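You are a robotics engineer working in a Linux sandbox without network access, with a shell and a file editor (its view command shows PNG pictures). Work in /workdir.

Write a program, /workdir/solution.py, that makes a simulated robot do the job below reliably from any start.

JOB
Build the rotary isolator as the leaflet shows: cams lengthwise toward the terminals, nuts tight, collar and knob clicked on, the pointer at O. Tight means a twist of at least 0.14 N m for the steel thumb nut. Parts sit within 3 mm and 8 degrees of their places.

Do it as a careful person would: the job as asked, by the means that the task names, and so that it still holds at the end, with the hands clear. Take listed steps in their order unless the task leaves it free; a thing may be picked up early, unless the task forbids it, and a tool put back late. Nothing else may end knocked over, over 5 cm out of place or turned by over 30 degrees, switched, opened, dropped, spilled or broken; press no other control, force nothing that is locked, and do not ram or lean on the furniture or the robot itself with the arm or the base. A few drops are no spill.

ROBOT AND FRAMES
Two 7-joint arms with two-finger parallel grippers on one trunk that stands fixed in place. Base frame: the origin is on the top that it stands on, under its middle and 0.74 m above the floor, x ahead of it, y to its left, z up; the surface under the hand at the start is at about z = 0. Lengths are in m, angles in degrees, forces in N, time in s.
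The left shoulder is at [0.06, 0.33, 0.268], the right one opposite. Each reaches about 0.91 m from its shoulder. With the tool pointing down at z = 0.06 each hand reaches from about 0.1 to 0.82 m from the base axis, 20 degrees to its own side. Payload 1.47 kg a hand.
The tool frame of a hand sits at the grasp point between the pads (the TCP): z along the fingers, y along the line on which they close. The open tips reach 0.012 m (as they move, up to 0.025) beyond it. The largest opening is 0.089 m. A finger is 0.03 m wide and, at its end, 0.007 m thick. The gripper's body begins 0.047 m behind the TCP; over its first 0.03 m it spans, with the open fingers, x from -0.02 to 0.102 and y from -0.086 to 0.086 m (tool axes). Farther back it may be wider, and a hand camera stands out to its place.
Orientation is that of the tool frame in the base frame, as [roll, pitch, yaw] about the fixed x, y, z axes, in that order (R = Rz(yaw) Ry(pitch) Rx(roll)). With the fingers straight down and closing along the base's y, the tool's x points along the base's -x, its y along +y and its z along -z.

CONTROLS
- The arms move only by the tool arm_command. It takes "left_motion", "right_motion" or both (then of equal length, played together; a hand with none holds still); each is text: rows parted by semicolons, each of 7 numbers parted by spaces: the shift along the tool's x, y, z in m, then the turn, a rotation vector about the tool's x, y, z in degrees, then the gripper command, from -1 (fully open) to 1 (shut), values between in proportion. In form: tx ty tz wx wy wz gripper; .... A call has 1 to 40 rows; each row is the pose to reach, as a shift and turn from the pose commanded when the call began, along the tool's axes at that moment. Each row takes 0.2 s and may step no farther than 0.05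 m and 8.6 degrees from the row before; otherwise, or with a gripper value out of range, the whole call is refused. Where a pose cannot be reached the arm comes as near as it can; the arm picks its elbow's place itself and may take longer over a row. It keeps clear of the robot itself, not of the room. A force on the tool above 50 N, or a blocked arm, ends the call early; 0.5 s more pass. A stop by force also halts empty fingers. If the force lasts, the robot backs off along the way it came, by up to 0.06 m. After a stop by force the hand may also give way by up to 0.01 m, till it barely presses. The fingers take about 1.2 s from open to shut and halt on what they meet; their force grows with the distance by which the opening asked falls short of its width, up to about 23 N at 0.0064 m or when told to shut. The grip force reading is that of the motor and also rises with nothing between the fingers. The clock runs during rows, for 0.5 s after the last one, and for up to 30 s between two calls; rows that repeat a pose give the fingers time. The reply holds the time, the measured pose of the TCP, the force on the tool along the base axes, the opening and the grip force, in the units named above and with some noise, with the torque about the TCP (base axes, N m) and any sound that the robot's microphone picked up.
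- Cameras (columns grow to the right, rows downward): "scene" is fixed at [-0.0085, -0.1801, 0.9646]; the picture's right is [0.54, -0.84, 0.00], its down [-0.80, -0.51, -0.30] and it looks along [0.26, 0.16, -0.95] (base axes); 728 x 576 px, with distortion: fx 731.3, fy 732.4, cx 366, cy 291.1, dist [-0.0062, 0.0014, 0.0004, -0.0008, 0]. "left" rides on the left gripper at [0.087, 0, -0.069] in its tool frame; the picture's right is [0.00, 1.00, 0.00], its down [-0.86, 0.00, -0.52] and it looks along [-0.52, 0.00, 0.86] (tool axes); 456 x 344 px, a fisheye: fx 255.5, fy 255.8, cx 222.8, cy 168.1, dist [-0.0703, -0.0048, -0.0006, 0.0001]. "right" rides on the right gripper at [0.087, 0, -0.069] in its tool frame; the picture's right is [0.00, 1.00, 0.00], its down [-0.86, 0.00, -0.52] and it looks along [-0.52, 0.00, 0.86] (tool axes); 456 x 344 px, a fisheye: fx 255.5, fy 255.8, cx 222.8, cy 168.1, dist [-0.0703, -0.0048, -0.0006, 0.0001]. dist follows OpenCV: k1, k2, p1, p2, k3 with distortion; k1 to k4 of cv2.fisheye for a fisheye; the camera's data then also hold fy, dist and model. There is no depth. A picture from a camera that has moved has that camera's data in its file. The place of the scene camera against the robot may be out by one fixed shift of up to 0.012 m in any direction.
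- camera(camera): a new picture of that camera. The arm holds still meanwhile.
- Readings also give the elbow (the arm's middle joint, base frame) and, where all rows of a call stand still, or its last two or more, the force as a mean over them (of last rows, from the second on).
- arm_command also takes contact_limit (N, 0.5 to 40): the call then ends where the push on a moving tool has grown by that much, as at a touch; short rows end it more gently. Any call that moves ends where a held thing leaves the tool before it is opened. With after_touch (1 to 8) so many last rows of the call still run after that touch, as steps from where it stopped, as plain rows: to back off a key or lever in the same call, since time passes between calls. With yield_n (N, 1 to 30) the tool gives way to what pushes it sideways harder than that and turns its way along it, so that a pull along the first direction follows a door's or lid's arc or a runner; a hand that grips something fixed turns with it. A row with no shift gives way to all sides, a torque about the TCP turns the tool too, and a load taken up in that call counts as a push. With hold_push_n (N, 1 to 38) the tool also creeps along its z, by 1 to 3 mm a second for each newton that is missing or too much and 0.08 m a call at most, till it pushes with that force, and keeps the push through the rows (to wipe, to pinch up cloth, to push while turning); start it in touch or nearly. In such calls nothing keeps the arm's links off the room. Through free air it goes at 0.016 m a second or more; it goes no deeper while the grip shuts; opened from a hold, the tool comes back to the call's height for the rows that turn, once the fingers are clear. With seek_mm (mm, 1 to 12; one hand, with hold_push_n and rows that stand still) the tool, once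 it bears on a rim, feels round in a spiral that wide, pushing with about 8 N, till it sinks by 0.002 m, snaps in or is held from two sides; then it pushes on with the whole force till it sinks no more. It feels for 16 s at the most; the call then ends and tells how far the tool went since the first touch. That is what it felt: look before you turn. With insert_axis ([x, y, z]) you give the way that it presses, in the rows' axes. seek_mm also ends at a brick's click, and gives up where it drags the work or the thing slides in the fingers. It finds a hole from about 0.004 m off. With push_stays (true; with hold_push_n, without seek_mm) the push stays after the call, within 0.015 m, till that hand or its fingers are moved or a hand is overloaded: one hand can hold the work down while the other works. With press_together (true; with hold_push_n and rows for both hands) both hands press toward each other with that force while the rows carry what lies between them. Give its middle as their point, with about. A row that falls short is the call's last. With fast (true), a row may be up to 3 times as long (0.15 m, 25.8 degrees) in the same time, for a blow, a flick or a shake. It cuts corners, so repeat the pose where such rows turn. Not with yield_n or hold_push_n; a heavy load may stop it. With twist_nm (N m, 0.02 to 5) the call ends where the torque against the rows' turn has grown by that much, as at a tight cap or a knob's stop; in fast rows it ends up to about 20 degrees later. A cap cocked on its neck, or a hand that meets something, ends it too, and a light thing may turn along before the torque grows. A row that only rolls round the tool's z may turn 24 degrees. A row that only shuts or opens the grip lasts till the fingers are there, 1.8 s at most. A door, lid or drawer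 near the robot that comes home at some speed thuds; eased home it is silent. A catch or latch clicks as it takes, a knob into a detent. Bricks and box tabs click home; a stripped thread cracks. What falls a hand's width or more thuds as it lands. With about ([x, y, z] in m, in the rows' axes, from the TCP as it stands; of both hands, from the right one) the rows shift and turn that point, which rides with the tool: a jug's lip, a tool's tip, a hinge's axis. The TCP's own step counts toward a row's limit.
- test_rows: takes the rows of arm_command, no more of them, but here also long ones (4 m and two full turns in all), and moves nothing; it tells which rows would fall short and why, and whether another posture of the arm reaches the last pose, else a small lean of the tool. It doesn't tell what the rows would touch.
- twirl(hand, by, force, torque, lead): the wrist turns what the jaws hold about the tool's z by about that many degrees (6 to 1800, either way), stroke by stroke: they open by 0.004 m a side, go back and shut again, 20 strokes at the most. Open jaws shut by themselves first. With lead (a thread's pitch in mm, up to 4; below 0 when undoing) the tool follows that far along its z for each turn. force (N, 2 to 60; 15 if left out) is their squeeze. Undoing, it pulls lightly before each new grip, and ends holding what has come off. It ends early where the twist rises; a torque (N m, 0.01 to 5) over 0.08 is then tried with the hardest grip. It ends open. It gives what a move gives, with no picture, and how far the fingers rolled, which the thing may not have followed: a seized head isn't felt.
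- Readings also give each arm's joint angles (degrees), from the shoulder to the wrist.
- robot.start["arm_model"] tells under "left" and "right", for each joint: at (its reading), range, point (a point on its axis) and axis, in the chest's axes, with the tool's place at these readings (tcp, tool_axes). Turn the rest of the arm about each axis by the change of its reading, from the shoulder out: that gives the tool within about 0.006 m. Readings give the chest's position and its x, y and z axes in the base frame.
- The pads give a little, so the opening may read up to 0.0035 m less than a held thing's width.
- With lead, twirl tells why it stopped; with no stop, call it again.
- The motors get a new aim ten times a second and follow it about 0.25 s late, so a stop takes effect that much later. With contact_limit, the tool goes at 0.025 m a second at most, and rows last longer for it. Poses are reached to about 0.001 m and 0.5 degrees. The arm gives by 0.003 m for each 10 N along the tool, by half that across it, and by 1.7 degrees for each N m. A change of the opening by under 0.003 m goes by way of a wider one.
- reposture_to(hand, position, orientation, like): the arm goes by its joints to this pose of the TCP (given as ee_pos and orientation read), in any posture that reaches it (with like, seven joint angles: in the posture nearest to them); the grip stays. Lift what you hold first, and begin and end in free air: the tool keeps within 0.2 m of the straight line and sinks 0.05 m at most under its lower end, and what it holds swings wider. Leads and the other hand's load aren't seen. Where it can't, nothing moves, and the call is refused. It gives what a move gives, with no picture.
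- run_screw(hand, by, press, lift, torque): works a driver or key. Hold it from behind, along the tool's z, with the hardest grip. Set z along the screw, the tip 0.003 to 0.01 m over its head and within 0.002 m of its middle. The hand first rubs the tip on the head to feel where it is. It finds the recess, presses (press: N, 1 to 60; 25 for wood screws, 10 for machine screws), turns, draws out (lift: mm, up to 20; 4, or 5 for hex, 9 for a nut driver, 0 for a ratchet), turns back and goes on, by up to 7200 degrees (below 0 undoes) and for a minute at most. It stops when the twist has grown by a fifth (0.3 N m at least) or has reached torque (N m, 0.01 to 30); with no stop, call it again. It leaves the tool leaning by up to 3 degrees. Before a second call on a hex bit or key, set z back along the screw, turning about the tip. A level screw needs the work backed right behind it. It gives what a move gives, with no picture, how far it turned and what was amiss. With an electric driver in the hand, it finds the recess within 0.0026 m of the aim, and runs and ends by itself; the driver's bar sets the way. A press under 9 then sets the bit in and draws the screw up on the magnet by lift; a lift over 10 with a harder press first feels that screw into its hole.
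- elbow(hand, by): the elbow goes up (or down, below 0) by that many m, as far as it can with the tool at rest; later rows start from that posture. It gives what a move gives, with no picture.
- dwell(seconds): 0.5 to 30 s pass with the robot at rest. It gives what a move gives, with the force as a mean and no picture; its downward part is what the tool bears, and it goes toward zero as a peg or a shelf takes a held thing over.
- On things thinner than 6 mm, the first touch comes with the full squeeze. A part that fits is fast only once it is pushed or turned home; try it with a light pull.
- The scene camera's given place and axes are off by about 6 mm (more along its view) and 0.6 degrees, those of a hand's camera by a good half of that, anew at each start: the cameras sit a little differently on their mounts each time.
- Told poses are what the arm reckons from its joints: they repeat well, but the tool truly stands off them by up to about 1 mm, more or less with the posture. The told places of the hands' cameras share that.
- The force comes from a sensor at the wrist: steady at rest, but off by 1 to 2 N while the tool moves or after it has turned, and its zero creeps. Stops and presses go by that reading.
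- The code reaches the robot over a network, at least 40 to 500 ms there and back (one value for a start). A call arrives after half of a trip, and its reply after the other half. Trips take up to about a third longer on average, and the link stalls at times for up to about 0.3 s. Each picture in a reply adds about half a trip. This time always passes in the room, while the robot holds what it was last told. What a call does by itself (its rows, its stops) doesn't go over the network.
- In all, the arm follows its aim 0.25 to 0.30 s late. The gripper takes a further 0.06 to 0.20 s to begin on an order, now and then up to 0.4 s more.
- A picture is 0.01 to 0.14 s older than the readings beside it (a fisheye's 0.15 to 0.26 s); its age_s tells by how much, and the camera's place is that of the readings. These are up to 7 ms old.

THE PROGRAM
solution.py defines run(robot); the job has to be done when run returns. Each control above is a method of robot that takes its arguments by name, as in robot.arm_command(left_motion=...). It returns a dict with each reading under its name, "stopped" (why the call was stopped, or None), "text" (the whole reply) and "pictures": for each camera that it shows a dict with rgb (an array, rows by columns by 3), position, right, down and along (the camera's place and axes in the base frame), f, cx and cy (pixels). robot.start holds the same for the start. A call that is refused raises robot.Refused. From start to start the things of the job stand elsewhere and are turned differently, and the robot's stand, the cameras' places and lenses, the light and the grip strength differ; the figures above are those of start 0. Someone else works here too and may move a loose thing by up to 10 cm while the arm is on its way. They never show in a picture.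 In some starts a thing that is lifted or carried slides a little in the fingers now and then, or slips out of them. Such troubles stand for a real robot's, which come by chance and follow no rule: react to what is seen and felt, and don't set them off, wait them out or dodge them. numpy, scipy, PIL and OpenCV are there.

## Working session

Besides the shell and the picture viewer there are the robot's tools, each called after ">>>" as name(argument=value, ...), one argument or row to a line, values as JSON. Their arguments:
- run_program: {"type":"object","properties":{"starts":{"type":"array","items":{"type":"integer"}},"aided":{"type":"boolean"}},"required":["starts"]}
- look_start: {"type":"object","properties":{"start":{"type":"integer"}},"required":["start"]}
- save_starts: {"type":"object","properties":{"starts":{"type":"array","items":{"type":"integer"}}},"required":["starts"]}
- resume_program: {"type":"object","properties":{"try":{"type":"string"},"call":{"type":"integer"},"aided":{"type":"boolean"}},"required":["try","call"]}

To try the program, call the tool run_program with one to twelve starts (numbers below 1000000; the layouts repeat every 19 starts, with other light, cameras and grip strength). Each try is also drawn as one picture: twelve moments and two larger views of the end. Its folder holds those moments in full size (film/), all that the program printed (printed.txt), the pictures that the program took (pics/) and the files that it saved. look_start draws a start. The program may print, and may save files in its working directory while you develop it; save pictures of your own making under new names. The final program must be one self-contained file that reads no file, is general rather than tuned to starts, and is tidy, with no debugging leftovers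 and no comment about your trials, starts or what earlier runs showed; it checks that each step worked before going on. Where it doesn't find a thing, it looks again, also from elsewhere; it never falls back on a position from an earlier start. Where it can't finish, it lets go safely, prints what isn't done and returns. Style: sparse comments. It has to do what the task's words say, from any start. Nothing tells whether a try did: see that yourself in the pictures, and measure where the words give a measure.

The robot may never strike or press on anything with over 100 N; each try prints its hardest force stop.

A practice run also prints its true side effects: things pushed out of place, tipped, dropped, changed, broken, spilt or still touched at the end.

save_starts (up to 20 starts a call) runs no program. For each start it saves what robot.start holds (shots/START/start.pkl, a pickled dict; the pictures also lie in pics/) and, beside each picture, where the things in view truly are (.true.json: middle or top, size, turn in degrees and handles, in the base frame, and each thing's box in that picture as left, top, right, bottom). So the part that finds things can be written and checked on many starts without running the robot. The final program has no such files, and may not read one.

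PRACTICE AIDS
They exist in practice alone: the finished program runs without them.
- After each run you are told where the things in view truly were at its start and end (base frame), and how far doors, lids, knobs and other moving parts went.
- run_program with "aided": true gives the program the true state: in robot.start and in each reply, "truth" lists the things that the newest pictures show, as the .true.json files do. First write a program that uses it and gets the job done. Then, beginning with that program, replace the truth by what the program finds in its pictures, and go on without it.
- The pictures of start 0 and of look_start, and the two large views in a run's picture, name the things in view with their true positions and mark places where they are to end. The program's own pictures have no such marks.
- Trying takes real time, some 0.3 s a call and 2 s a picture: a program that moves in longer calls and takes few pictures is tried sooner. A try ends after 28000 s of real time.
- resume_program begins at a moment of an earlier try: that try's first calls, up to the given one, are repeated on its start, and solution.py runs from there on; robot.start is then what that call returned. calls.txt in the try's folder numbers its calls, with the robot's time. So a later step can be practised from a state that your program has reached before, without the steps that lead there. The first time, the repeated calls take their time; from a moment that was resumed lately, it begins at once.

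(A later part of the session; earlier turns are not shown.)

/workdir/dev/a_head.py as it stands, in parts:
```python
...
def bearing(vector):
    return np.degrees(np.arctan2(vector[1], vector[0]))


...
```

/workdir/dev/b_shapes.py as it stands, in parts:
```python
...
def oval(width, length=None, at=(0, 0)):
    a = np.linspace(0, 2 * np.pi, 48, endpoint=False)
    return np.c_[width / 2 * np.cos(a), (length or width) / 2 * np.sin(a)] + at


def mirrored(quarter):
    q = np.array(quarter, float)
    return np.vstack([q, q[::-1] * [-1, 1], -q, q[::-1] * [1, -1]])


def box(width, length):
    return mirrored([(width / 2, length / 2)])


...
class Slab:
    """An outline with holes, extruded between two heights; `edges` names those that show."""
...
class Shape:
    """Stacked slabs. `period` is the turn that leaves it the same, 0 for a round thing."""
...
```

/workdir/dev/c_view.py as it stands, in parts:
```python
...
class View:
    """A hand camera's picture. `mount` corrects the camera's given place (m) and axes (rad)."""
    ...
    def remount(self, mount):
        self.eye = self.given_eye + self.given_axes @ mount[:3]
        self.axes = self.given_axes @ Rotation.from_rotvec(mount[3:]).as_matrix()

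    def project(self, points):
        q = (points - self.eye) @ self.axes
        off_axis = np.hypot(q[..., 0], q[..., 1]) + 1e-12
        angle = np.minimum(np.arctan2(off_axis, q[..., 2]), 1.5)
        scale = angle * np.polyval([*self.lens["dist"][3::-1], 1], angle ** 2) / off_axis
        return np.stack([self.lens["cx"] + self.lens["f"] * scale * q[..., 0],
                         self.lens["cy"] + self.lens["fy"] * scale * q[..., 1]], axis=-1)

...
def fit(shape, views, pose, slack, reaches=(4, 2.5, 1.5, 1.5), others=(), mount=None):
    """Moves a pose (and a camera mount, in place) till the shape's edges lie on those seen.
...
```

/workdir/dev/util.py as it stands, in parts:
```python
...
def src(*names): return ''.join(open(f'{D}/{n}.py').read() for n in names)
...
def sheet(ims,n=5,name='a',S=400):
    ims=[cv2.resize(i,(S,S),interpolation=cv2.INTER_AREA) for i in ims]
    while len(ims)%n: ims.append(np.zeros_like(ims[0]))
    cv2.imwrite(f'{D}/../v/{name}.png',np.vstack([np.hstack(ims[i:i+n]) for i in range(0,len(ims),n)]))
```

```bash
cd /workdir; ls; cd dev; wc -l *.py; cat a_head.py b_shapes.py c_view.py
```

```text
dev
pics
runs
shots
solution.py
start0
v
   42 a_head.py
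   77 b_shapes.py
  129 c_view.py
   24 cam0.py
  135 e_arm.py
   26 lib0.py
   59 lib1.py
    7 m1.py
   10 m2.py
   19 m3.py
   16 util.py
   11 z_debug.py
  555 total
"""Builds the rotary isolator, finding the parts with the hand cameras.

Lengths are in metres and angles in degrees unless a name or comment says otherwise.
A part's pose is (x, y, z of its underside, yaw, roll, pitch).
"""
import cv2
import numpy as np
from scipy.spatial.transform import Rotation

MM = 0.001
UP = np.array([0.0, 0.0, 1.0])


def wrap(angle, period=360.0):
    return (angle + period / 2) % period - period / 2


def unit(angle):
    return np.array([np.cos(np.radians(angle)), np.sin(np.radians(angle)), 0.0])


def bearing(vector):
    return np.degrees(np.arctan2(vector[1], vector[0]))


def distance(a, b):
    return float(np.hypot(a[0] - b[0], a[1] - b[1]))


def turn(yaw, roll=0.0, pitch=0.0):
    return Rotation.from_euler("xyz", [roll, pitch, yaw], degrees=True).as_matrix()


def placed(points, pose):
    return points @ turn(*pose[3:]).T + pose[:3]


def finger_reach(gap):
    """How far the fingertips stand beyond the TCP: they swing forward as they close."""
    return np.sqrt(0.055 ** 2 - (gap / 2 - 0.009) ** 2) - 0.0299


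# ---------------------------------------------------------------- shapes (drawn in mm)

def oval(width, length=None, at=(0, 0)):
    a = np.linspace(0, 2 * np.pi, 48, endpoint=False)
    return np.c_[width / 2 * np.cos(a), (length or width) / 2 * np.sin(a)] + at


def mirrored(quarter):
    q = np.array(quarter, float)
    return np.vstack([q, q[::-1] * [-1, 1], -q, q[::-1] * [1, -1]])


def box(width, length):
    return mirrored([(width / 2, length / 2)])


def along(loop, step):
    """Evenly spaced points on a closed outline, and its direction at each."""
    closed = np.vstack([loop, loop[:1]])
    run = np.r_[0, np.cumsum(np.linalg.norm(np.diff(closed, axis=0), axis=1))]
    count = max(12, 4 * int(run[-1] / step / 4))
    s = (np.arange(count) + 0.5) / count * run[-1]
    points = np.c_[np.interp(s, run, closed[:, 0]), np.interp(s, run, closed[:, 1])]
    side = np.diff(closed, axis=0)[np.searchsorted(run, s) - 1]
    return points, side / np.linalg.norm(side, axis=1, keepdims=True)


class Slab:
    """An outline with holes, extruded between two heights; `edges` names those that show."""
    GRAIN, HALF = 0.25 * MM, 300

    def __init__(self, outline, foot, top, holes=(), edges="top foot"):
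        self.loops = [np.array(loop, float) * MM for loop in (outline, *holes)]
        self.foot, self.top, self.edges = foot * MM, top * MM, edges
        mask = np.zeros((2 * self.HALF + 1,) * 2, np.uint8)
        cv2.fillPoly(mask, [np.int32(16 * (loop / self.GRAIN + self.HALF)) for loop in self.loops], 1, shift=4)
        self.depth = self.GRAIN * (cv2.distanceTransform(mask, cv2.DIST_L2, 5)
                                   - cv2.distanceTransform(1 - mask, cv2.DIST_L2, 5))

    def inside(self, points):
        """How far points lie inside the outline; negative outside."""
        cell = np.clip(np.rint(points[..., :2] / self.GRAIN).astype(int) + self.HALF, 0, 2 * self.HALF)
        return self.depth[cell[..., 1], cell[..., 0]]

    def hides(self, points, eye):
        low = np.maximum(points[:, 2] + 0.5 * MM, self.foot)
        levels = low[:, None] + np.linspace(0, 1, 24) * (self.top - low)[:, None]
        ray = eye - points
        crossings = points[:, None] + ((levels - points[:, 2:]) / ray[:, 2:])[..., None] * ray[:, None]
        return (low < self.top) & (self.inside(crossings).max(axis=1) > 0.5 * MM)


class Shape:
    """Stacked slabs. `period` is the turn that leaves it the same, 0 for a round thing."""

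    def __init__(self, slabs, period):
        self.slabs, self.period = slabs, period
        self.face = slabs[0]
        self.height = max(slab.top for slab in slabs)
        self.radius = max(np.linalg.norm(slab.loops[0], axis=1).max() for slab in slabs)
        rims = [(loop, slab.top) for slab in slabs if "top" in slab.edges for loop in slab.loops]
        tops = len(rims)
        rims += [(slab.loops[0], slab.foot) for slab in slabs if "foot" in slab.edges]
        traced = [(*along(loop, max(0.8 * MM, self.radius / 40)), z) for loop, z in rims]
        self.points = np.vstack([np.c_[p, np.full(len(p), z)] for p, _, z in traced])
        self.tangents = np.vstack([np.c_[t, np.zeros(len(t))] for _, t, _ in traced])
        self.on_top = np.concatenate([np.full(len(p), i < tops) for i, (p, _, _) in enumerate(traced)])
        grid = np.mgrid[-1:1:45j, -1:1:45j].reshape(2, -1).T * self.radius
        grid = grid[self.face.inside(grid) > 1.4 * MM]
        self.face_points = np.c_[grid, np.full(len(grid), self.face.top)]

    def hides(self, points, pose, eye):
        back = turn(*pose[3:])
        points, eye = (points - pose[:3]) @ back, (eye - pose[:3]) @ back
        return np.any([slab.hides(points, eye) for slab in self.slabs], axis=0)


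# ---------------------------------------------------------------- pictures

class View:
    """A hand camera's picture. `mount` corrects the camera's given place (m) and axes (rad)."""

    def __init__(self, picture, tool_at, tool_axes, gap, mount):
        self.lens = picture
        self.tool_at, self.tool_axes, self.gap = tool_at, tool_axes, gap
        self.rgb = cv2.GaussianBlur(np.float32(picture["rgb"]), (0, 0), 0.6)
        u, _, vt = np.linalg.svd(np.array([picture["right"], picture["down"], picture["along"]], float).T)
        self.given_axes, self.given_eye = u @ vt, np.array(picture["position"], float)
        self.remount(mount)

    def remount(self, mount):
        self.eye = self.given_eye + self.given_axes @ mount[:3]
        self.axes = self.given_axes @ Rotation.from_rotvec(mount[3:]).as_matrix()

    def project(self, points):
        q = (points - self.eye) @ self.axes
        off_axis = np.hypot(q[..., 0], q[..., 1]) + 1e-12
        angle = np.minimum(np.arctan2(off_axis, q[..., 2]), 1.5)
        scale = angle * np.polyval([*self.lens["dist"][3::-1], 1], angle ** 2) / off_axis
        return np.stack([self.lens["cx"] + self.lens["f"] * scale * q[..., 0],
                         self.lens["cy"] + self.lens["fy"] * scale * q[..., 1]], axis=-1)

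    def sample(self, pixels):
        grid = np.float32(pixels).reshape(len(pixels), -1, 2)
        colours = cv2.remap(self.rgb, grid, None, cv2.INTER_CUBIC, borderMode=cv2.BORDER_REPLICATE)
        return colours.reshape(*pixels.shape[:-1], 3)

    def shows(self, points):
        """Which points lie in the picture and are not behind the hand itself."""
        pixels = self.project(points)
        rows, columns = self.rgb.shape[:2]
        seen = ((pixels > 4) & (pixels < [columns - 5, rows - 5])).all(axis=-1)
        seen &= np.hypot(pixels[..., 0] - self.lens["cx"], pixels[..., 1] - self.lens["cy"]) < 0.87 * self.lens["f"]
        p = (points - self.tool_at) @ self.tool_axes
        eye = (self.eye - self.tool_at) @ self.tool_axes
        tip, pad = finger_reach(self.gap), self.gap / 2
        blocks = [((-0.045, -0.1, -0.2), (0.045, 0.1, -0.042))]
        for half, near, far, end in ((0.0165, 0.0003, 0.009, 0.001), (0.0165, 0.0003, 0.015, -0.008),
                                     (0.018, -0.002, 0.021, -0.037), (0.018, 0.0, 0.045, -0.048)):
            blocks += [((-half, pad + near, -0.1), (half, pad + far, tip + end)),
                       ((-half, -pad - far, -0.1), (half, -pad - near, tip + end))]
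        step = 1 / (p - eye + 1e-12)
        for low, high in blocks:
            a, b = (low - eye) * step, (high - eye) * step
            enter, leave = np.minimum(a, b).max(axis=-1), np.maximum(a, b).min(axis=-1)
            seen &= ~((enter < leave) & (enter < 1) & (leave > 0))
        return seen

    def visible(self, shape, pose, points, others=()):
        world = placed(points, pose)
        seen = self.shows(world)
        for blocker, where in ((shape, pose), *others):
            seen &= ~blocker.hides(world, where, self.eye)
        return seen

    def edges(self, points, tangents, reach):
        """The strongest colour step within `reach` pixels across each edge point."""
        pixels = self.project(points)
        side = self.project(points + 0.1 * MM * tangents) - pixels
        side /= np.linalg.norm(side, axis=1, keepdims=True) + 1e-12
        across = side[:, ::-1] * [1, -1]
        s = np.arange(-reach - 1, reach + 1.01, 0.25)
        line = pixels[:, None] + s[:, None] * across[:, None]
        profile = sum(self.sample(line + k * side[:, None]) for k in (-1, 0, 1)) / 3
        steps = np.linalg.norm(profile[:, 4:] - profile[:, :-4], axis=2)
        steps /= np.sqrt(np.maximum(profile[:, 2:-2].mean(axis=2), 0) / 100 + 0.1)
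        s = s[3:-3]
        before, here, after = steps[:, :-2], steps[:, 1:-1], steps[:, 2:]
        peaks = here * ((here >= before) & (here > after)) * np.exp(-0.5 * (s / reach) ** 2)
        row, best = np.arange(len(points)), peaks.argmax(axis=1)
        a, b, c = before[row, best], here[row, best], after[row, best]
        offset = s[best] + 0.25 * np.clip(0.5 * (a - c) / np.minimum(a - 2 * b + c, -1e-6), -1, 1)
        weight = np.clip((b - 4) / 12, 0, 1) * (peaks[row, best] > 0)
        return pixels + offset[:, None] * across, across, weight


def fit(shape, views, pose, slack, reaches=(4, 2.5, 1.5, 1.5), others=(), mount=None):
    """Moves a pose (and a camera mount, in place) till the shape's edges lie on those seen.

    `slack` is how far each of the pose's six numbers is expected to be off; 0 holds it.
    Returns the pose and the share of its visible top edges that were found.
    """
    slack = np.array([*slack, *([5 * MM] * 3 + [0.01] * 3 if mount is not None else [])], float)
    if not shape.period:
        slack[3] = 0
    start = np.array([*pose, *(mount if mount is not None else [])], float)
    free = np.flatnonzero(slack)
    found = []

    def unpack(change):
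        state = start.copy()
        state[free] += change * slack[free]
        if mount is not None:
            for view in views:
                view.remount(state[6:])
        return state

    def misses(change):
        at = unpack(change)[:6]
        return np.concatenate([((view.project(placed(shape.points[seen], at)) - target) * across).sum(axis=1)
                               for view, seen, target, across, _ in found])

    change = np.zeros(len(free))
    for reach in reaches:
        at, found = unpack(change)[:6], []
        for view in views:
            seen = view.visible(shape, at, shape.points, others)
            if seen.sum() >= 8:
                tangents = shape.tangents[seen] @ turn(*at[3:]).T
                found.append((view, seen, *view.edges(placed(shape.points[seen], at), tangents, reach)))
        if not found:
            return start[:6], 0.0
        on_top = np.concatenate([shape.on_top[seen] for _, seen, *_ in found])
        weight = np.concatenate([entry[4] for entry in found]) * np.where(on_top, 1, 0.3)
        for _ in range(4):
            miss = misses(change)
            slope = np.array([(misses(change + 1e-4 * e) - miss) / 1e-4 for e in np.eye(len(free))]).T
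            w = weight / (1 + (miss / (0.3 * reach)) ** 2) ** 2
            change -= np.linalg.solve(slope.T @ (slope * w[:, None]) + np.eye(len(free)), slope.T @ (w * miss) + change)
    hits = np.exp(-0.5 * (misses(change) / 0.6) ** 2) * np.minimum(1, 2 * weight)
    state = unpack(change)
    if mount is not None:
        mount[:] = state[6:]
    return state[:6], float(hits[on_top].sum() / max(on_top.sum(), 0.3 * shape.on_top.sum()))
```

```bash
cd /workdir/dev; cat e_arm.py z_debug.py util.py m3.py; cat ../solution.py | tail -80
```

```text
# ---------------------------------------------------------------- arms

FULL_GAP = 0.0889
TRAVEL_Z = 0.145
WRIST_RANGE = 160.0


class Trouble(Exception):
    """A step did not work."""


def tool_axes(heading, lean=0.0):
    """`heading` is the side the hand camera is on; `lean` tips the hand toward it."""
    return turn(heading, 0.0, lean) @ np.diag([1.0, -1.0, -1.0])


def station(point, heading, z=None, lean=0.0):
    return np.array([point[0], point[1], point[2] if z is None else z, heading, lean])


class Arm:
    def __init__(self, robot, name):
        self.robot, self.name = robot, name
        self.side = 1 if name == "left" else -1
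        self.shoulder = np.add(robot.start["arm_model"][name]["point"][0], robot.start["chest position"])
        self.mount = np.zeros(6)
        self.parked = False
        self.read(robot.start)
        self.opening = self.gap

    def read(self, reply):
        self.reply = reply
        self.at = np.array(reply[self.name + "_ee_pos"], float)
        self.axes = Rotation.from_euler("xyz", reply[self.name + "_orientation"], degrees=True).as_matrix()
        self.gap = reply[self.name + "_finger_gap"]
        self.force = np.array(reply[self.name + "_ft_force"], float)
        return reply

    @property
    def heading(self):
        return bearing(self.axes[:, 0])

    @property
    def here(self):
        return station(self.at, self.heading, lean=-np.degrees(np.arcsin(self.axes[2, 0])))

    def outward(self, point):
        return bearing(np.subtract(point[:2], self.shoulder[:2]))

    def wrist(self, stop):
        return wrap(stop[3] - self.outward(stop))

    def trace(self, path, stride, swing):
        """Stations along a path, turning the way round that keeps the wrist off its stop."""
        stops = [np.array([*s[:3], self.outward(s) + self.wrist(s), s[4]]) for s in (self.here, *path)]
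        steps = []
        for a, b in zip(stops, stops[1:]):
            count = int(max(np.linalg.norm(b[:3] - a[:3]) / stride, np.linalg.norm(b[3:] - a[3:]) / swing)) + 1
            steps += list(np.linspace(a, b, count + 1)[1:])
        return steps

    def row(self, shift, rotation=(0, 0, 0), opening=None):
        grip = np.clip(1 - 2 * (self.opening if opening is None else opening) / FULL_GAP, -1, 1)
        return " ".join("%.5f" % v for v in (*(shift @ self.axes), *rotation, grip))

    def row_to(self, stop, opening=None):
        rotation = Rotation.from_matrix(self.axes.T @ tool_axes(*stop[3:])).as_rotvec(degrees=True)
        return self.row(stop[:3] - self.at, rotation, opening)

    def call(self, control, **arguments):
        self.parked = False
        return self.read(getattr(self.robot, control)(**arguments))

    def play(self, rows, **options):
        return self.call("arm_command", **{self.name + "_motion": ";".join(rows)}, **options)

    def reaches(self, path, opening):
        if any(abs(self.wrist(stop)) > WRIST_RANGE for stop in path):
            return False
        rows = [self.row_to(stop, opening) for stop in self.trace(path, 1.0, 150.0)]
        try:
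            return "short" not in self.robot.test_rows(**{self.name + "_motion": ";".join(rows)})["text"]
        except self.robot.Refused:
            return False

    def go(self, *path, opening=None):
        """Moves through free air and comes to rest."""
        self.opening = self.opening if opening is None else opening
        steps = self.trace(path, 0.045, 8.0)
        steps += steps[-1:] * 2
        for first in range(0, len(steps), 40):
            if self.play([self.row_to(stop) for stop in steps[first:first + 40]])["stopped"]:
                raise Trouble("the %s hand met something" % self.name)
        if np.linalg.norm(self.at - path[-1][:3]) > 6 * MM:
            raise Trouble("the %s hand fell short" % self.name)

    def settle(self, stop, within=0.5 * MM):
        for _ in range(4):
            askew = Rotation.from_matrix(self.axes.T @ tool_axes(*stop[3:])).magnitude()
            if distance(self.at, stop) < within and abs(self.at[2] - stop[2]) < 0.8 * MM and askew < 0.007:
                return
            self.go(stop)

    def shift(self, vector, limit=None, stride=4 * MM):
        """A straight move; with a limit it ends at a touch, and tells whether it did."""
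        count = min(40, int(np.linalg.norm(vector) / (stride if limit else 0.03)) + 1)
        rows = [self.row(np.multiply(vector, k / count)) for k in range(1, count + 1)]
        return bool(self.play(rows, **({"contact_limit": limit} if limit else {}))["stopped"])

    def grip(self, opening):
        self.opening = opening
        self.play([self.row(np.zeros(3))])

    def look(self):
        picture = self.robot.camera(camera=self.name)["pictures"][self.name]
        return View(picture, self.at, self.axes, self.gap, self.mount)

    def home(self):
        return station((self.shoulder[0] + 0.22, self.shoulder[1] + self.side * 0.09, 0.28), -self.side * 70)

    def park(self):
        """Goes out of the other arm's way and takes up the plain, elbow-up posture."""
        if self.parked:
            return
        home = self.home()
        angles = Rotation.from_matrix(tool_axes(home[3])).as_euler("xyz", degrees=True)
        if self.at[2] < 0.25:
            self.go(home)
        joints = self.reply[self.name + "_joint angles"]
        plain = [-22, -50, 0, 148, 0, 82, -92]
        if np.abs(np.subtract(joints, plain)).max() > 4:
            self.call("reposture_to", hand=self.name, position=home[:3].tolist(), orientation=angles.tolist(), like=plain)
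        self.parked = True


import pickle as _pk
np.set_printoptions(suppress=True, precision=2, linewidth=200)
LOG = []
TAG = ['']
def _look(self):
    r = self.robot.camera(camera=self.name)
    p = r["pictures"][self.name]
    LOG.append(dict(tag=TAG[0], arm=self.name, pic=p, at=self.at, axes=self.axes, gap=self.gap, mount=self.mount.copy(), truth=r.get('truth'), t=self.reply['time_s'], joints=self.reply[self.name + '_joint angles']))
    return View(p, self.at, self.axes, self.gap, self.mount)
Arm.look = _look
def _save(): _pk.dump(LOG, open('log.pkl', 'wb'))
import pickle, numpy as np, cv2, os
D=os.path.dirname(os.path.abspath(__file__))
def src(*names): return ''.join(open(f'{D}/{n}.py').read() for n in names)
def overlay(g, view, shape, pose, others=(), z=5, half=None, flip=True):
    P=g['placed'](shape.points,np.array(pose,float)); uv=view.project(P); seen=view.visible(shape,np.array(pose,float),shape.points,others)
    c=(uv.min(0)+uv.max(0))/2; half=half or int((uv.max(0)-uv.min(0)).max()/2+8)
    S=400; z=S/(2*half)
    M=np.array([[z,0,S/2-z*c[0]],[0,z,S/2-z*c[1]]])
    if flip: M=np.array([[-z,0,S/2+z*c[0]],[0,-z,S/2+z*c[1]]])
    im=cv2.warpAffine(np.ascontiguousarray(view.lens['rgb'][...,::-1]),M,(S,S),flags=cv2.INTER_CUBIC)
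    for p in uv[seen]: cv2.circle(im,tuple(np.int32(16*(M@[*p,1]))),14,(255,255,0),-1,cv2.LINE_AA,4)
    return im
def sheet(ims,n=5,name='a',S=400):
    ims=[cv2.resize(i,(S,S),interpolation=cv2.INTER_AREA) for i in ims]
    while len(ims)%n: ims.append(np.zeros_like(ims[0]))
    cv2.imwrite(f'{D}/../v/{name}.png',np.vstack([np.hstack(ims[i:i+n]) for i in range(0,len(ims),n)]))
from util import *
exec(src('a_head','b_shapes','c_view'))
np.set_printoptions(suppress=True,precision=2,linewidth=200)
L=pickle.load(open('../runs/005_start0/log.pkl','rb'))[:8]
def base(w=130,l=84,t=3,hub=22,a=47,b=4,c=43,d=9,e=27,f=13,g=24,top=20):
    out=mirrored([(a,b),(c,d),(e,f),(e,g),(g,e)])
    return Shape([Slab(box(w,l),0,t,edges='top'),Slab(out,t,top,[oval(hub)]),Slab(oval(8,at=(38,0)),20,79,edges=''),Slab(oval(8,at=(-38,0)),20,79,edges='')],180)
def ev(**k):
    m=np.zeros(6); V=[View(l[2],*l[4],0.089,m) for l in L]; S=base(**k)
    p,s=fit(S,V,[.325,.02,0,-90,0,0],[.01,.01,0,3,0,0],(8,5,3,2,1.5,1.5),mount=m)
    return s,p,m,V,S
k=dict(w=130,l=84,t=3,hub=22,a=47,b=4,c=43,d=9,e=27,f=13,g=24,top=20)
s,p,m,V,S=ev(**k); print(s,p[:3]*1000,p[3:],m*1000)
for n in k:
    r=[ev(**{**k,n:k[n]+d})[0] for d in (-1,-.5,.5,1)]
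    print(n,k[n],np.array(r[:2]+[s]+r[2:])*100)
for v in V:
    q,sc=fit(S,[v],p,[.005,.005,.005,3,0,0],(2,1.5,1.5)); print((q[:3]-p[:3])*1000,q[3]-p[3],sc)
sheet([overlay(globals(),v,S,p) for v in V[:8:2]],4)

    def settle(self, stop, within=0.5 * MM):
        for _ in range(4):
            askew = Rotation.from_matrix(self.axes.T @ tool_axes(*stop[3:])).magnitude()
            if distance(self.at, stop) < within and abs(self.at[2] - stop[2]) < 0.8 * MM and askew < 0.007:
                return
            self.go(stop)

    def shift(self, vector, limit=None, stride=4 * MM):
        """A straight move; with a limit it ends at a touch, and tells whether it did."""
        count = min(40, int(np.linalg.norm(vector) / (stride if limit else 0.03)) + 1)
        rows = [self.row(np.multiply(vector, k / count)) for k in range(1, count + 1)]
        return bool(self.play(rows, **({"contact_limit": limit} if limit else {}))["stopped"])

    def grip(self, opening):
        self.opening = opening
        self.play([self.row(np.zeros(3))])

    def look(self):
        picture = self.robot.camera(camera=self.name)["pictures"][self.name]
        return View(picture, self.at, self.axes, self.gap, self.mount)

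    def home(self):
        return station((self.shoulder[0] + 0.22, self.shoulder[1] + self.side * 0.09, 0.28), -self.side * 70)

    def park(self):
        """Goes out of the other arm's way and takes up the plain, elbow-up posture."""
        if self.parked:
            return
        home = self.home()
        angles = Rotation.from_matrix(tool_axes(home[3])).as_euler("xyz", degrees=True)
        if self.at[2] < 0.25:
            self.go(home)
        joints = self.reply[self.name + "_joint angles"]
        plain = [-22, -50, 0, 148, 0, 82, -92]
        if np.abs(np.subtract(joints, plain)).max() > 4:
            self.call("reposture_to", hand=self.name, position=home[:3].tolist(), orientation=angles.tolist(), like=plain)
        self.parked = True


import pickle as _pk
np.set_printoptions(suppress=True, precision=2, linewidth=200)
LOG = []
TAG = ['']
def _look(self):
    r = self.robot.camera(camera=self.name)
    p = r["pictures"][self.name]
    LOG.append(dict(tag=TAG[0], arm=self.name, pic=p, at=self.at, axes=self.axes, gap=self.gap, mount=self.mount.copy(), truth=r.get('truth'), t=self.reply['time_s'], joints=self.reply[self.name + '_joint angles']))
    return View(p, self.at, self.axes, self.gap, self.mount)
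Arm.look = _look
def _save(): _pk.dump(LOG, open('log.pkl', 'wb'))
def run(robot):
    L, R = Arm(robot, 'left'), Arm(robot, 'right')
    R.park(); L.park()
    hub = np.array([0.325, 0.02, 0])
    try:
        for A in (R, L):
            TAG[0] = 'base'
            for h in (180, A.side * -90, 0, A.side * 90):
                A.go(station(hub, h, 0.125)); A.look()
            A.go(station(hub + [-0.07, 0, 0], A.side * 90, 0.125)); A.look()
            A.go(station(hub + [-0.05, 0, 0], 180, 0.125)); A.look()
            things = ([('spindle', (0.415, -0.095), 0.125), ('collar', (0.389, -0.184), 0.06), ('knob', (0.365, -0.298), 0.06), ('cam', (0.293, -0.262), 0.05), ('nut', (0.242, -0.085), 0.05)] if A is R else
                      [('bush', (0.202, 0.083), 0.05), ('black', (0.297, 0.155), 0.05), ('plate', (0.14, 0.17), 0.06)])
            for n, c, z in things:
                TAG[0] = n
                A.go(station(A.at, A.heading, 0.125))
                A.go(station(c, A.heading, 0.125), opening=FULL_GAP) if n != 'plate' else A.go(station((0.2, 0.16), -30, 0.125))
                hs = (180, -90) if A is R else (180, -90, 0)
                if n == 'plate':
                    A.go(station((0.2, 0.16), -150, 0.06)); A.look(); A.go(station((0.17, 0.15), 160, 0.06)); A.look(); A.go(station((0.17, 0.15), -30, 0.06)); A.look(); continue
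                if n == 'bush': hs = (-100, 180)
                if n == 'black': hs = (180, 60)
                for h in hs:
                    A.go(station(c, h, z)); A.look()
                A.go(station(np.array([*c, 0]) - 0.05 * unit(hs[-1]), hs[-1], z + 0.01)); A.look()
            A.go(station(A.at, A.heading, 0.14))
            A.park()
    finally:
        _save()
```

```bash
cd /workdir/dev; cat > m4.py <<'EOF'
from util import *
exec(src('a_head','b_shapes','c_view'))
np.set_printoptions(suppress=True,precision=2,linewidth=200)
L=pickle.load(open('../runs/012_start19/log.pkl','rb'))
print(len(L)); 
for i,l in enumerate(L): print(i,l['tag'],l['arm'],l['at'],round(bearing(l['axes'][:,0])))
print(L[0]['truth'])
out=mirrored([(47,4.5),(43.5,9.3),(27,13.3),(27,24),(24,27)])
S=Shape([Slab(box(130,84),0,3,edges='top'),Slab(out,3,20,[oval(21)]),Slab(oval(8,at=(38,0)),20,79,edges=''),Slab(oval(8,at=(-38,0)),20,79,edges='')],180)
M={}
for arm in ('right','left'):
    m=np.zeros(6); V=[View(l['pic'],l['at'],l['axes'],l['gap'],m) for l in L if l['arm']==arm and l['tag']=='base']
    p,s=fit(S,V[:4],[.325,.02,0,-90,0,0],[.01,.01,0,3,0,0],(8,5,3,2,1.5,1.5),mount=m)
    print(arm,s,p[:3]*1000,p[3:],m*1000)
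    for v in V:
        v.remount(m)
        q,sc=fit(S,[v],p,[.005,.005,.005,3,0,0],(2,1.5,1.5)); print((q[:3]-p[:3])*1000,q[3]-p[3],sc)
    M[arm]=m
pickle.dump(M,open('m012.pkl','wb'))
EOF
python3 m4.py
```

```text
36
0 base right [0.32 0.02 0.12] -180
1 base right [0.33 0.02 0.12] 90
2 base right [0.32 0.02 0.13] 0
3 base right [0.33 0.02 0.13] -90
4 base right [0.26 0.02 0.13] -90
5 base right [0.27 0.02 0.12] 180
6 spindle right [ 0.41 -0.1   0.12] -180
7 spindle right [ 0.42 -0.1   0.12] -90
8 spindle right [ 0.41 -0.04  0.14] -90
9 collar right [ 0.39 -0.18  0.06] -180
10 collar right [ 0.39 -0.18  0.06] -90
11 collar right [ 0.39 -0.13  0.07] -90
12 knob right [ 0.37 -0.3   0.06] -180
13 knob right [ 0.36 -0.3   0.06] -90
14 knob right [ 0.36 -0.25  0.07] -90
15 cam right [ 0.29 -0.26  0.05] 180
16 cam right [ 0.29 -0.26  0.05] -90
17 cam right [ 0.29 -0.21  0.06] -90
18 nut right [ 0.24 -0.08  0.05] -180
19 nut right [ 0.24 -0.09  0.05] -90
20 nut right [ 0.24 -0.04  0.06] -90
21 base left [0.32 0.02 0.12] 180
22 base left [0.33 0.02 0.12] -90
23 base left [0.33 0.02 0.13] 0
24 base left [0.33 0.02 0.12] 90
25 base left [0.26 0.02 0.13] 90
26 base left [0.28 0.02 0.13] -180
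27 bush left [0.2  0.08 0.05] -100
28 bush left [0.2  0.08 0.05] -180
29 bush left [0.25 0.08 0.06] 180
30 black left [0.3  0.16 0.05] 180
31 black left [0.3  0.16 0.05] 60
32 black left [0.27 0.11 0.06] 60
33 plate left [0.2  0.16 0.06] -150
34 plate left [0.17 0.15 0.06] 160
35 plate left [0.17 0.15 0.06] -30
[{'name': 'square spindle', 'centre': [0.415, -0.095, 0.046], 'size': [0.008, 0.008, 0.084], 'yaw': -90.0, 'tilt': 0, 'foot_top_z': [0.004, 0.088]}, {'name': 'brown contact wafer', 'centre': [0.369, 0.249, 0.007], 'size': [0.094, 0.054, 0.014], 'yaw': -178.0, 'tilt': 0, 'foot_top_z': [0.0, 0.014]}, {'name': 'white cam', 'centre': [0.191, -0.058, 0.007], 'size': [0.018, 0.027, 0.014], 'yaw': -138.0, 'tilt': 0, 'foot_top_z': [0.0, 0.014]}, {'name': 'black contact wafer', 'centre': [0.297, 0.155, 0.007], 'size': [0.094, 0.054, 0.014], 'yaw': 25.0, 'tilt': 0, 'foot_top_z': [0.0, 0.014]}, {'name': 'white cam', 'centre': [0.29, -0.19, 0.007], 'size': [0.018, 0.027, 0.014], 'yaw': 110.0, 'tilt': 0, 'foot_top_z': [0.0, 0.014]}, {'name': 'grey contact wafer', 'centre': [0.421, 0.067, 0.007], 'size': [0.094, 0.054, 0.014], 'yaw': -77.0, 'tilt': 0, 'foot_top_z': [0.0, 0.014]}, {'name': 'white cam', 'centre': [0.293, -0.262, 0.007], 'size': [0.018, 0.027, 0.014], 'yaw': 85.0, 'tilt': 0, 'foot_top_z': [0.0, 0.014]}, {'name': 'top plate', 'centre': [0.089, 0.215, 0.004], 'size': [0.094, 0.054, 0.008], 'yaw': 91.0, 'tilt': 0, 'foot_top_z': [0.0, 0.008]}, {'name': 'brass bush', 'centre': [0.202, 0.083, 0.008], 'size': [0.022, 0.022, 0.015], 'yaw': -123.0, 'tilt': 0, 'foot_top_z': [0.0, 0.015]}, {'name': 'steel thumb nut', 'centre': [0.301, -0.089, 0.007], 'size': [0.022, 0.022, 0.014], 'yaw': -51.0, 'tilt': 0, 'foot_top_z': [0.0, 0.014]}, {'name': 'steel thumb nut', 'centre': [0.242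, -0.085, 0.007], 'size': [0.022, 0.022, 0.014], 'yaw': 40.0, 'tilt': 0, 'foot_top_z': [0.0, 0.014]}, {'name': 'orange collar', 'centre': [0.389, -0.184, 0.011], 'size': [0.052, 0.056, 0.021], 'yaw': -107.0, 'tilt': 0, 'foot_top_z': [0.0, 0.021]}, {'name': 'red pointer knob', 'centre': [0.365, -0.298, 0.016], 'size': [0.043, 0.043, 0.031], 'yaw': -79.0, 'tilt': 0, 'foot_top_z': [0.0, 0.031]}, {'name': 'detent hub', 'centre': [0.325, 0.02, 0.012], 'moves': 'turns', 'axis': [0.0, 0.0, -1.0], 'pivot': [0.325, 0.02, 0.012], 'now': 0.0, 'shut_open': [0.0, 90.0]}, {'name': 'leaflet', 'centre': [0.58, -0.022, 0.133], 'size': [0.42, 0.193, 0.265], 'yaw': -92.0, 'tilt': 0, 'foot_top_z': [0.0, 0.265]}, {'name': 'red plug', 'centre': [0.223, -0.356, 0.006], 'size': [0.012, 0.012, 0.052], 'yaw': -90.0, 'tilt': 90, 'foot_top_z': [0.0, 0.012]}]
right 0.7614201212894673 [323.71  20.67   0.  ] [-89.49   0.     0.  ] [-2.24  2.24 -1.54  6.46 -1.33 -0.8 ]
[ 0.13 -0.03 -0.23] -0.02821724167634443 0.7898450583579405
[-0.09  0.08 -0.05] -0.05739992906288194 0.7250957878036195
[ 0.27 -0.07  0.45] 0.17826766609920242 0.8223790924693067
[-0.04 -0.3   0.49] -0.31997207138424244 0.747995834205091
[ 0.84  0.71 -0.02] -0.1033964199099131 0.7975834140519761
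[-0.12  0.51 -0.26] -0.3406581696637403 0.7587482805542051
left 0.7497251945592296 [324.56  21.25   0.  ] [-89.89   0.     0.  ] [ 2.4   1.18 -0.58  6.18  2.09  0.41]
[ 0.09 -0.12 -0.32] 0.17925836472711865 0.7751653664058606
[ 0.01 -0.03  0.03] -0.1296935128183634 0.6899550910762127
[0.12 0.09 0.31] -0.061430459370342305 0.8217682162376563
[ 0.1  -0.   -0.11] 0.11079850267222469 0.7652394564332299
[ 0.72 -0.18 -0.5 ] 0.05898284594854886 0.8407820726241159
[-0.43  0.41  0.71] 0.3399170648279295 0.752259965270862
```

```bash
cd /workdir/dev; cat > m5.py <<'EOF'
from util import *
import sys
exec(src('a_head','b_shapes','c_view'))
L=pickle.load(open('../runs/012_start19/log.pkl','rb')); M=pickle.load(open('m012.pkl','rb'))
C=dict(spindle=(.415,-.095,.02),collar=(.389,-.184,.01),knob=(.365,-.298,.015),cam=(.293,-.262,.007),nut=(.242,-.085,.007),bush=(.202,.083,.007),black=(.297,.155,.007),plate=(.089,.215,.004))
H=dict(spindle=70,collar=80,knob=75,cam=45,nut=45,bush=45,black=130,plate=100)
def crop(i):
    l=L[i]; v=View(l['pic'],l['at'],l['axes'],l['gap'],M[l['arm']]); c=v.project(np.array(C[l['tag']])); half=H[l['tag']]; S=500; z=S/2/half
    Mx=np.array([[-z,0,S/2+z*c[0]],[0,-z,S/2+z*c[1]]])
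    return cv2.warpAffine(np.ascontiguousarray(v.lens['rgb'][...,::-1]),Mx,(S,S),flags=cv2.INTER_CUBIC)
sheet([crop(i) for i in range(6,15)],3,'a',500)
sheet([crop(i) for i in [15,17,18,20,27,29,30,32,33,34,35]],4,'b',400)
EOF
python3 m5.py
```

```text
(no output)
```

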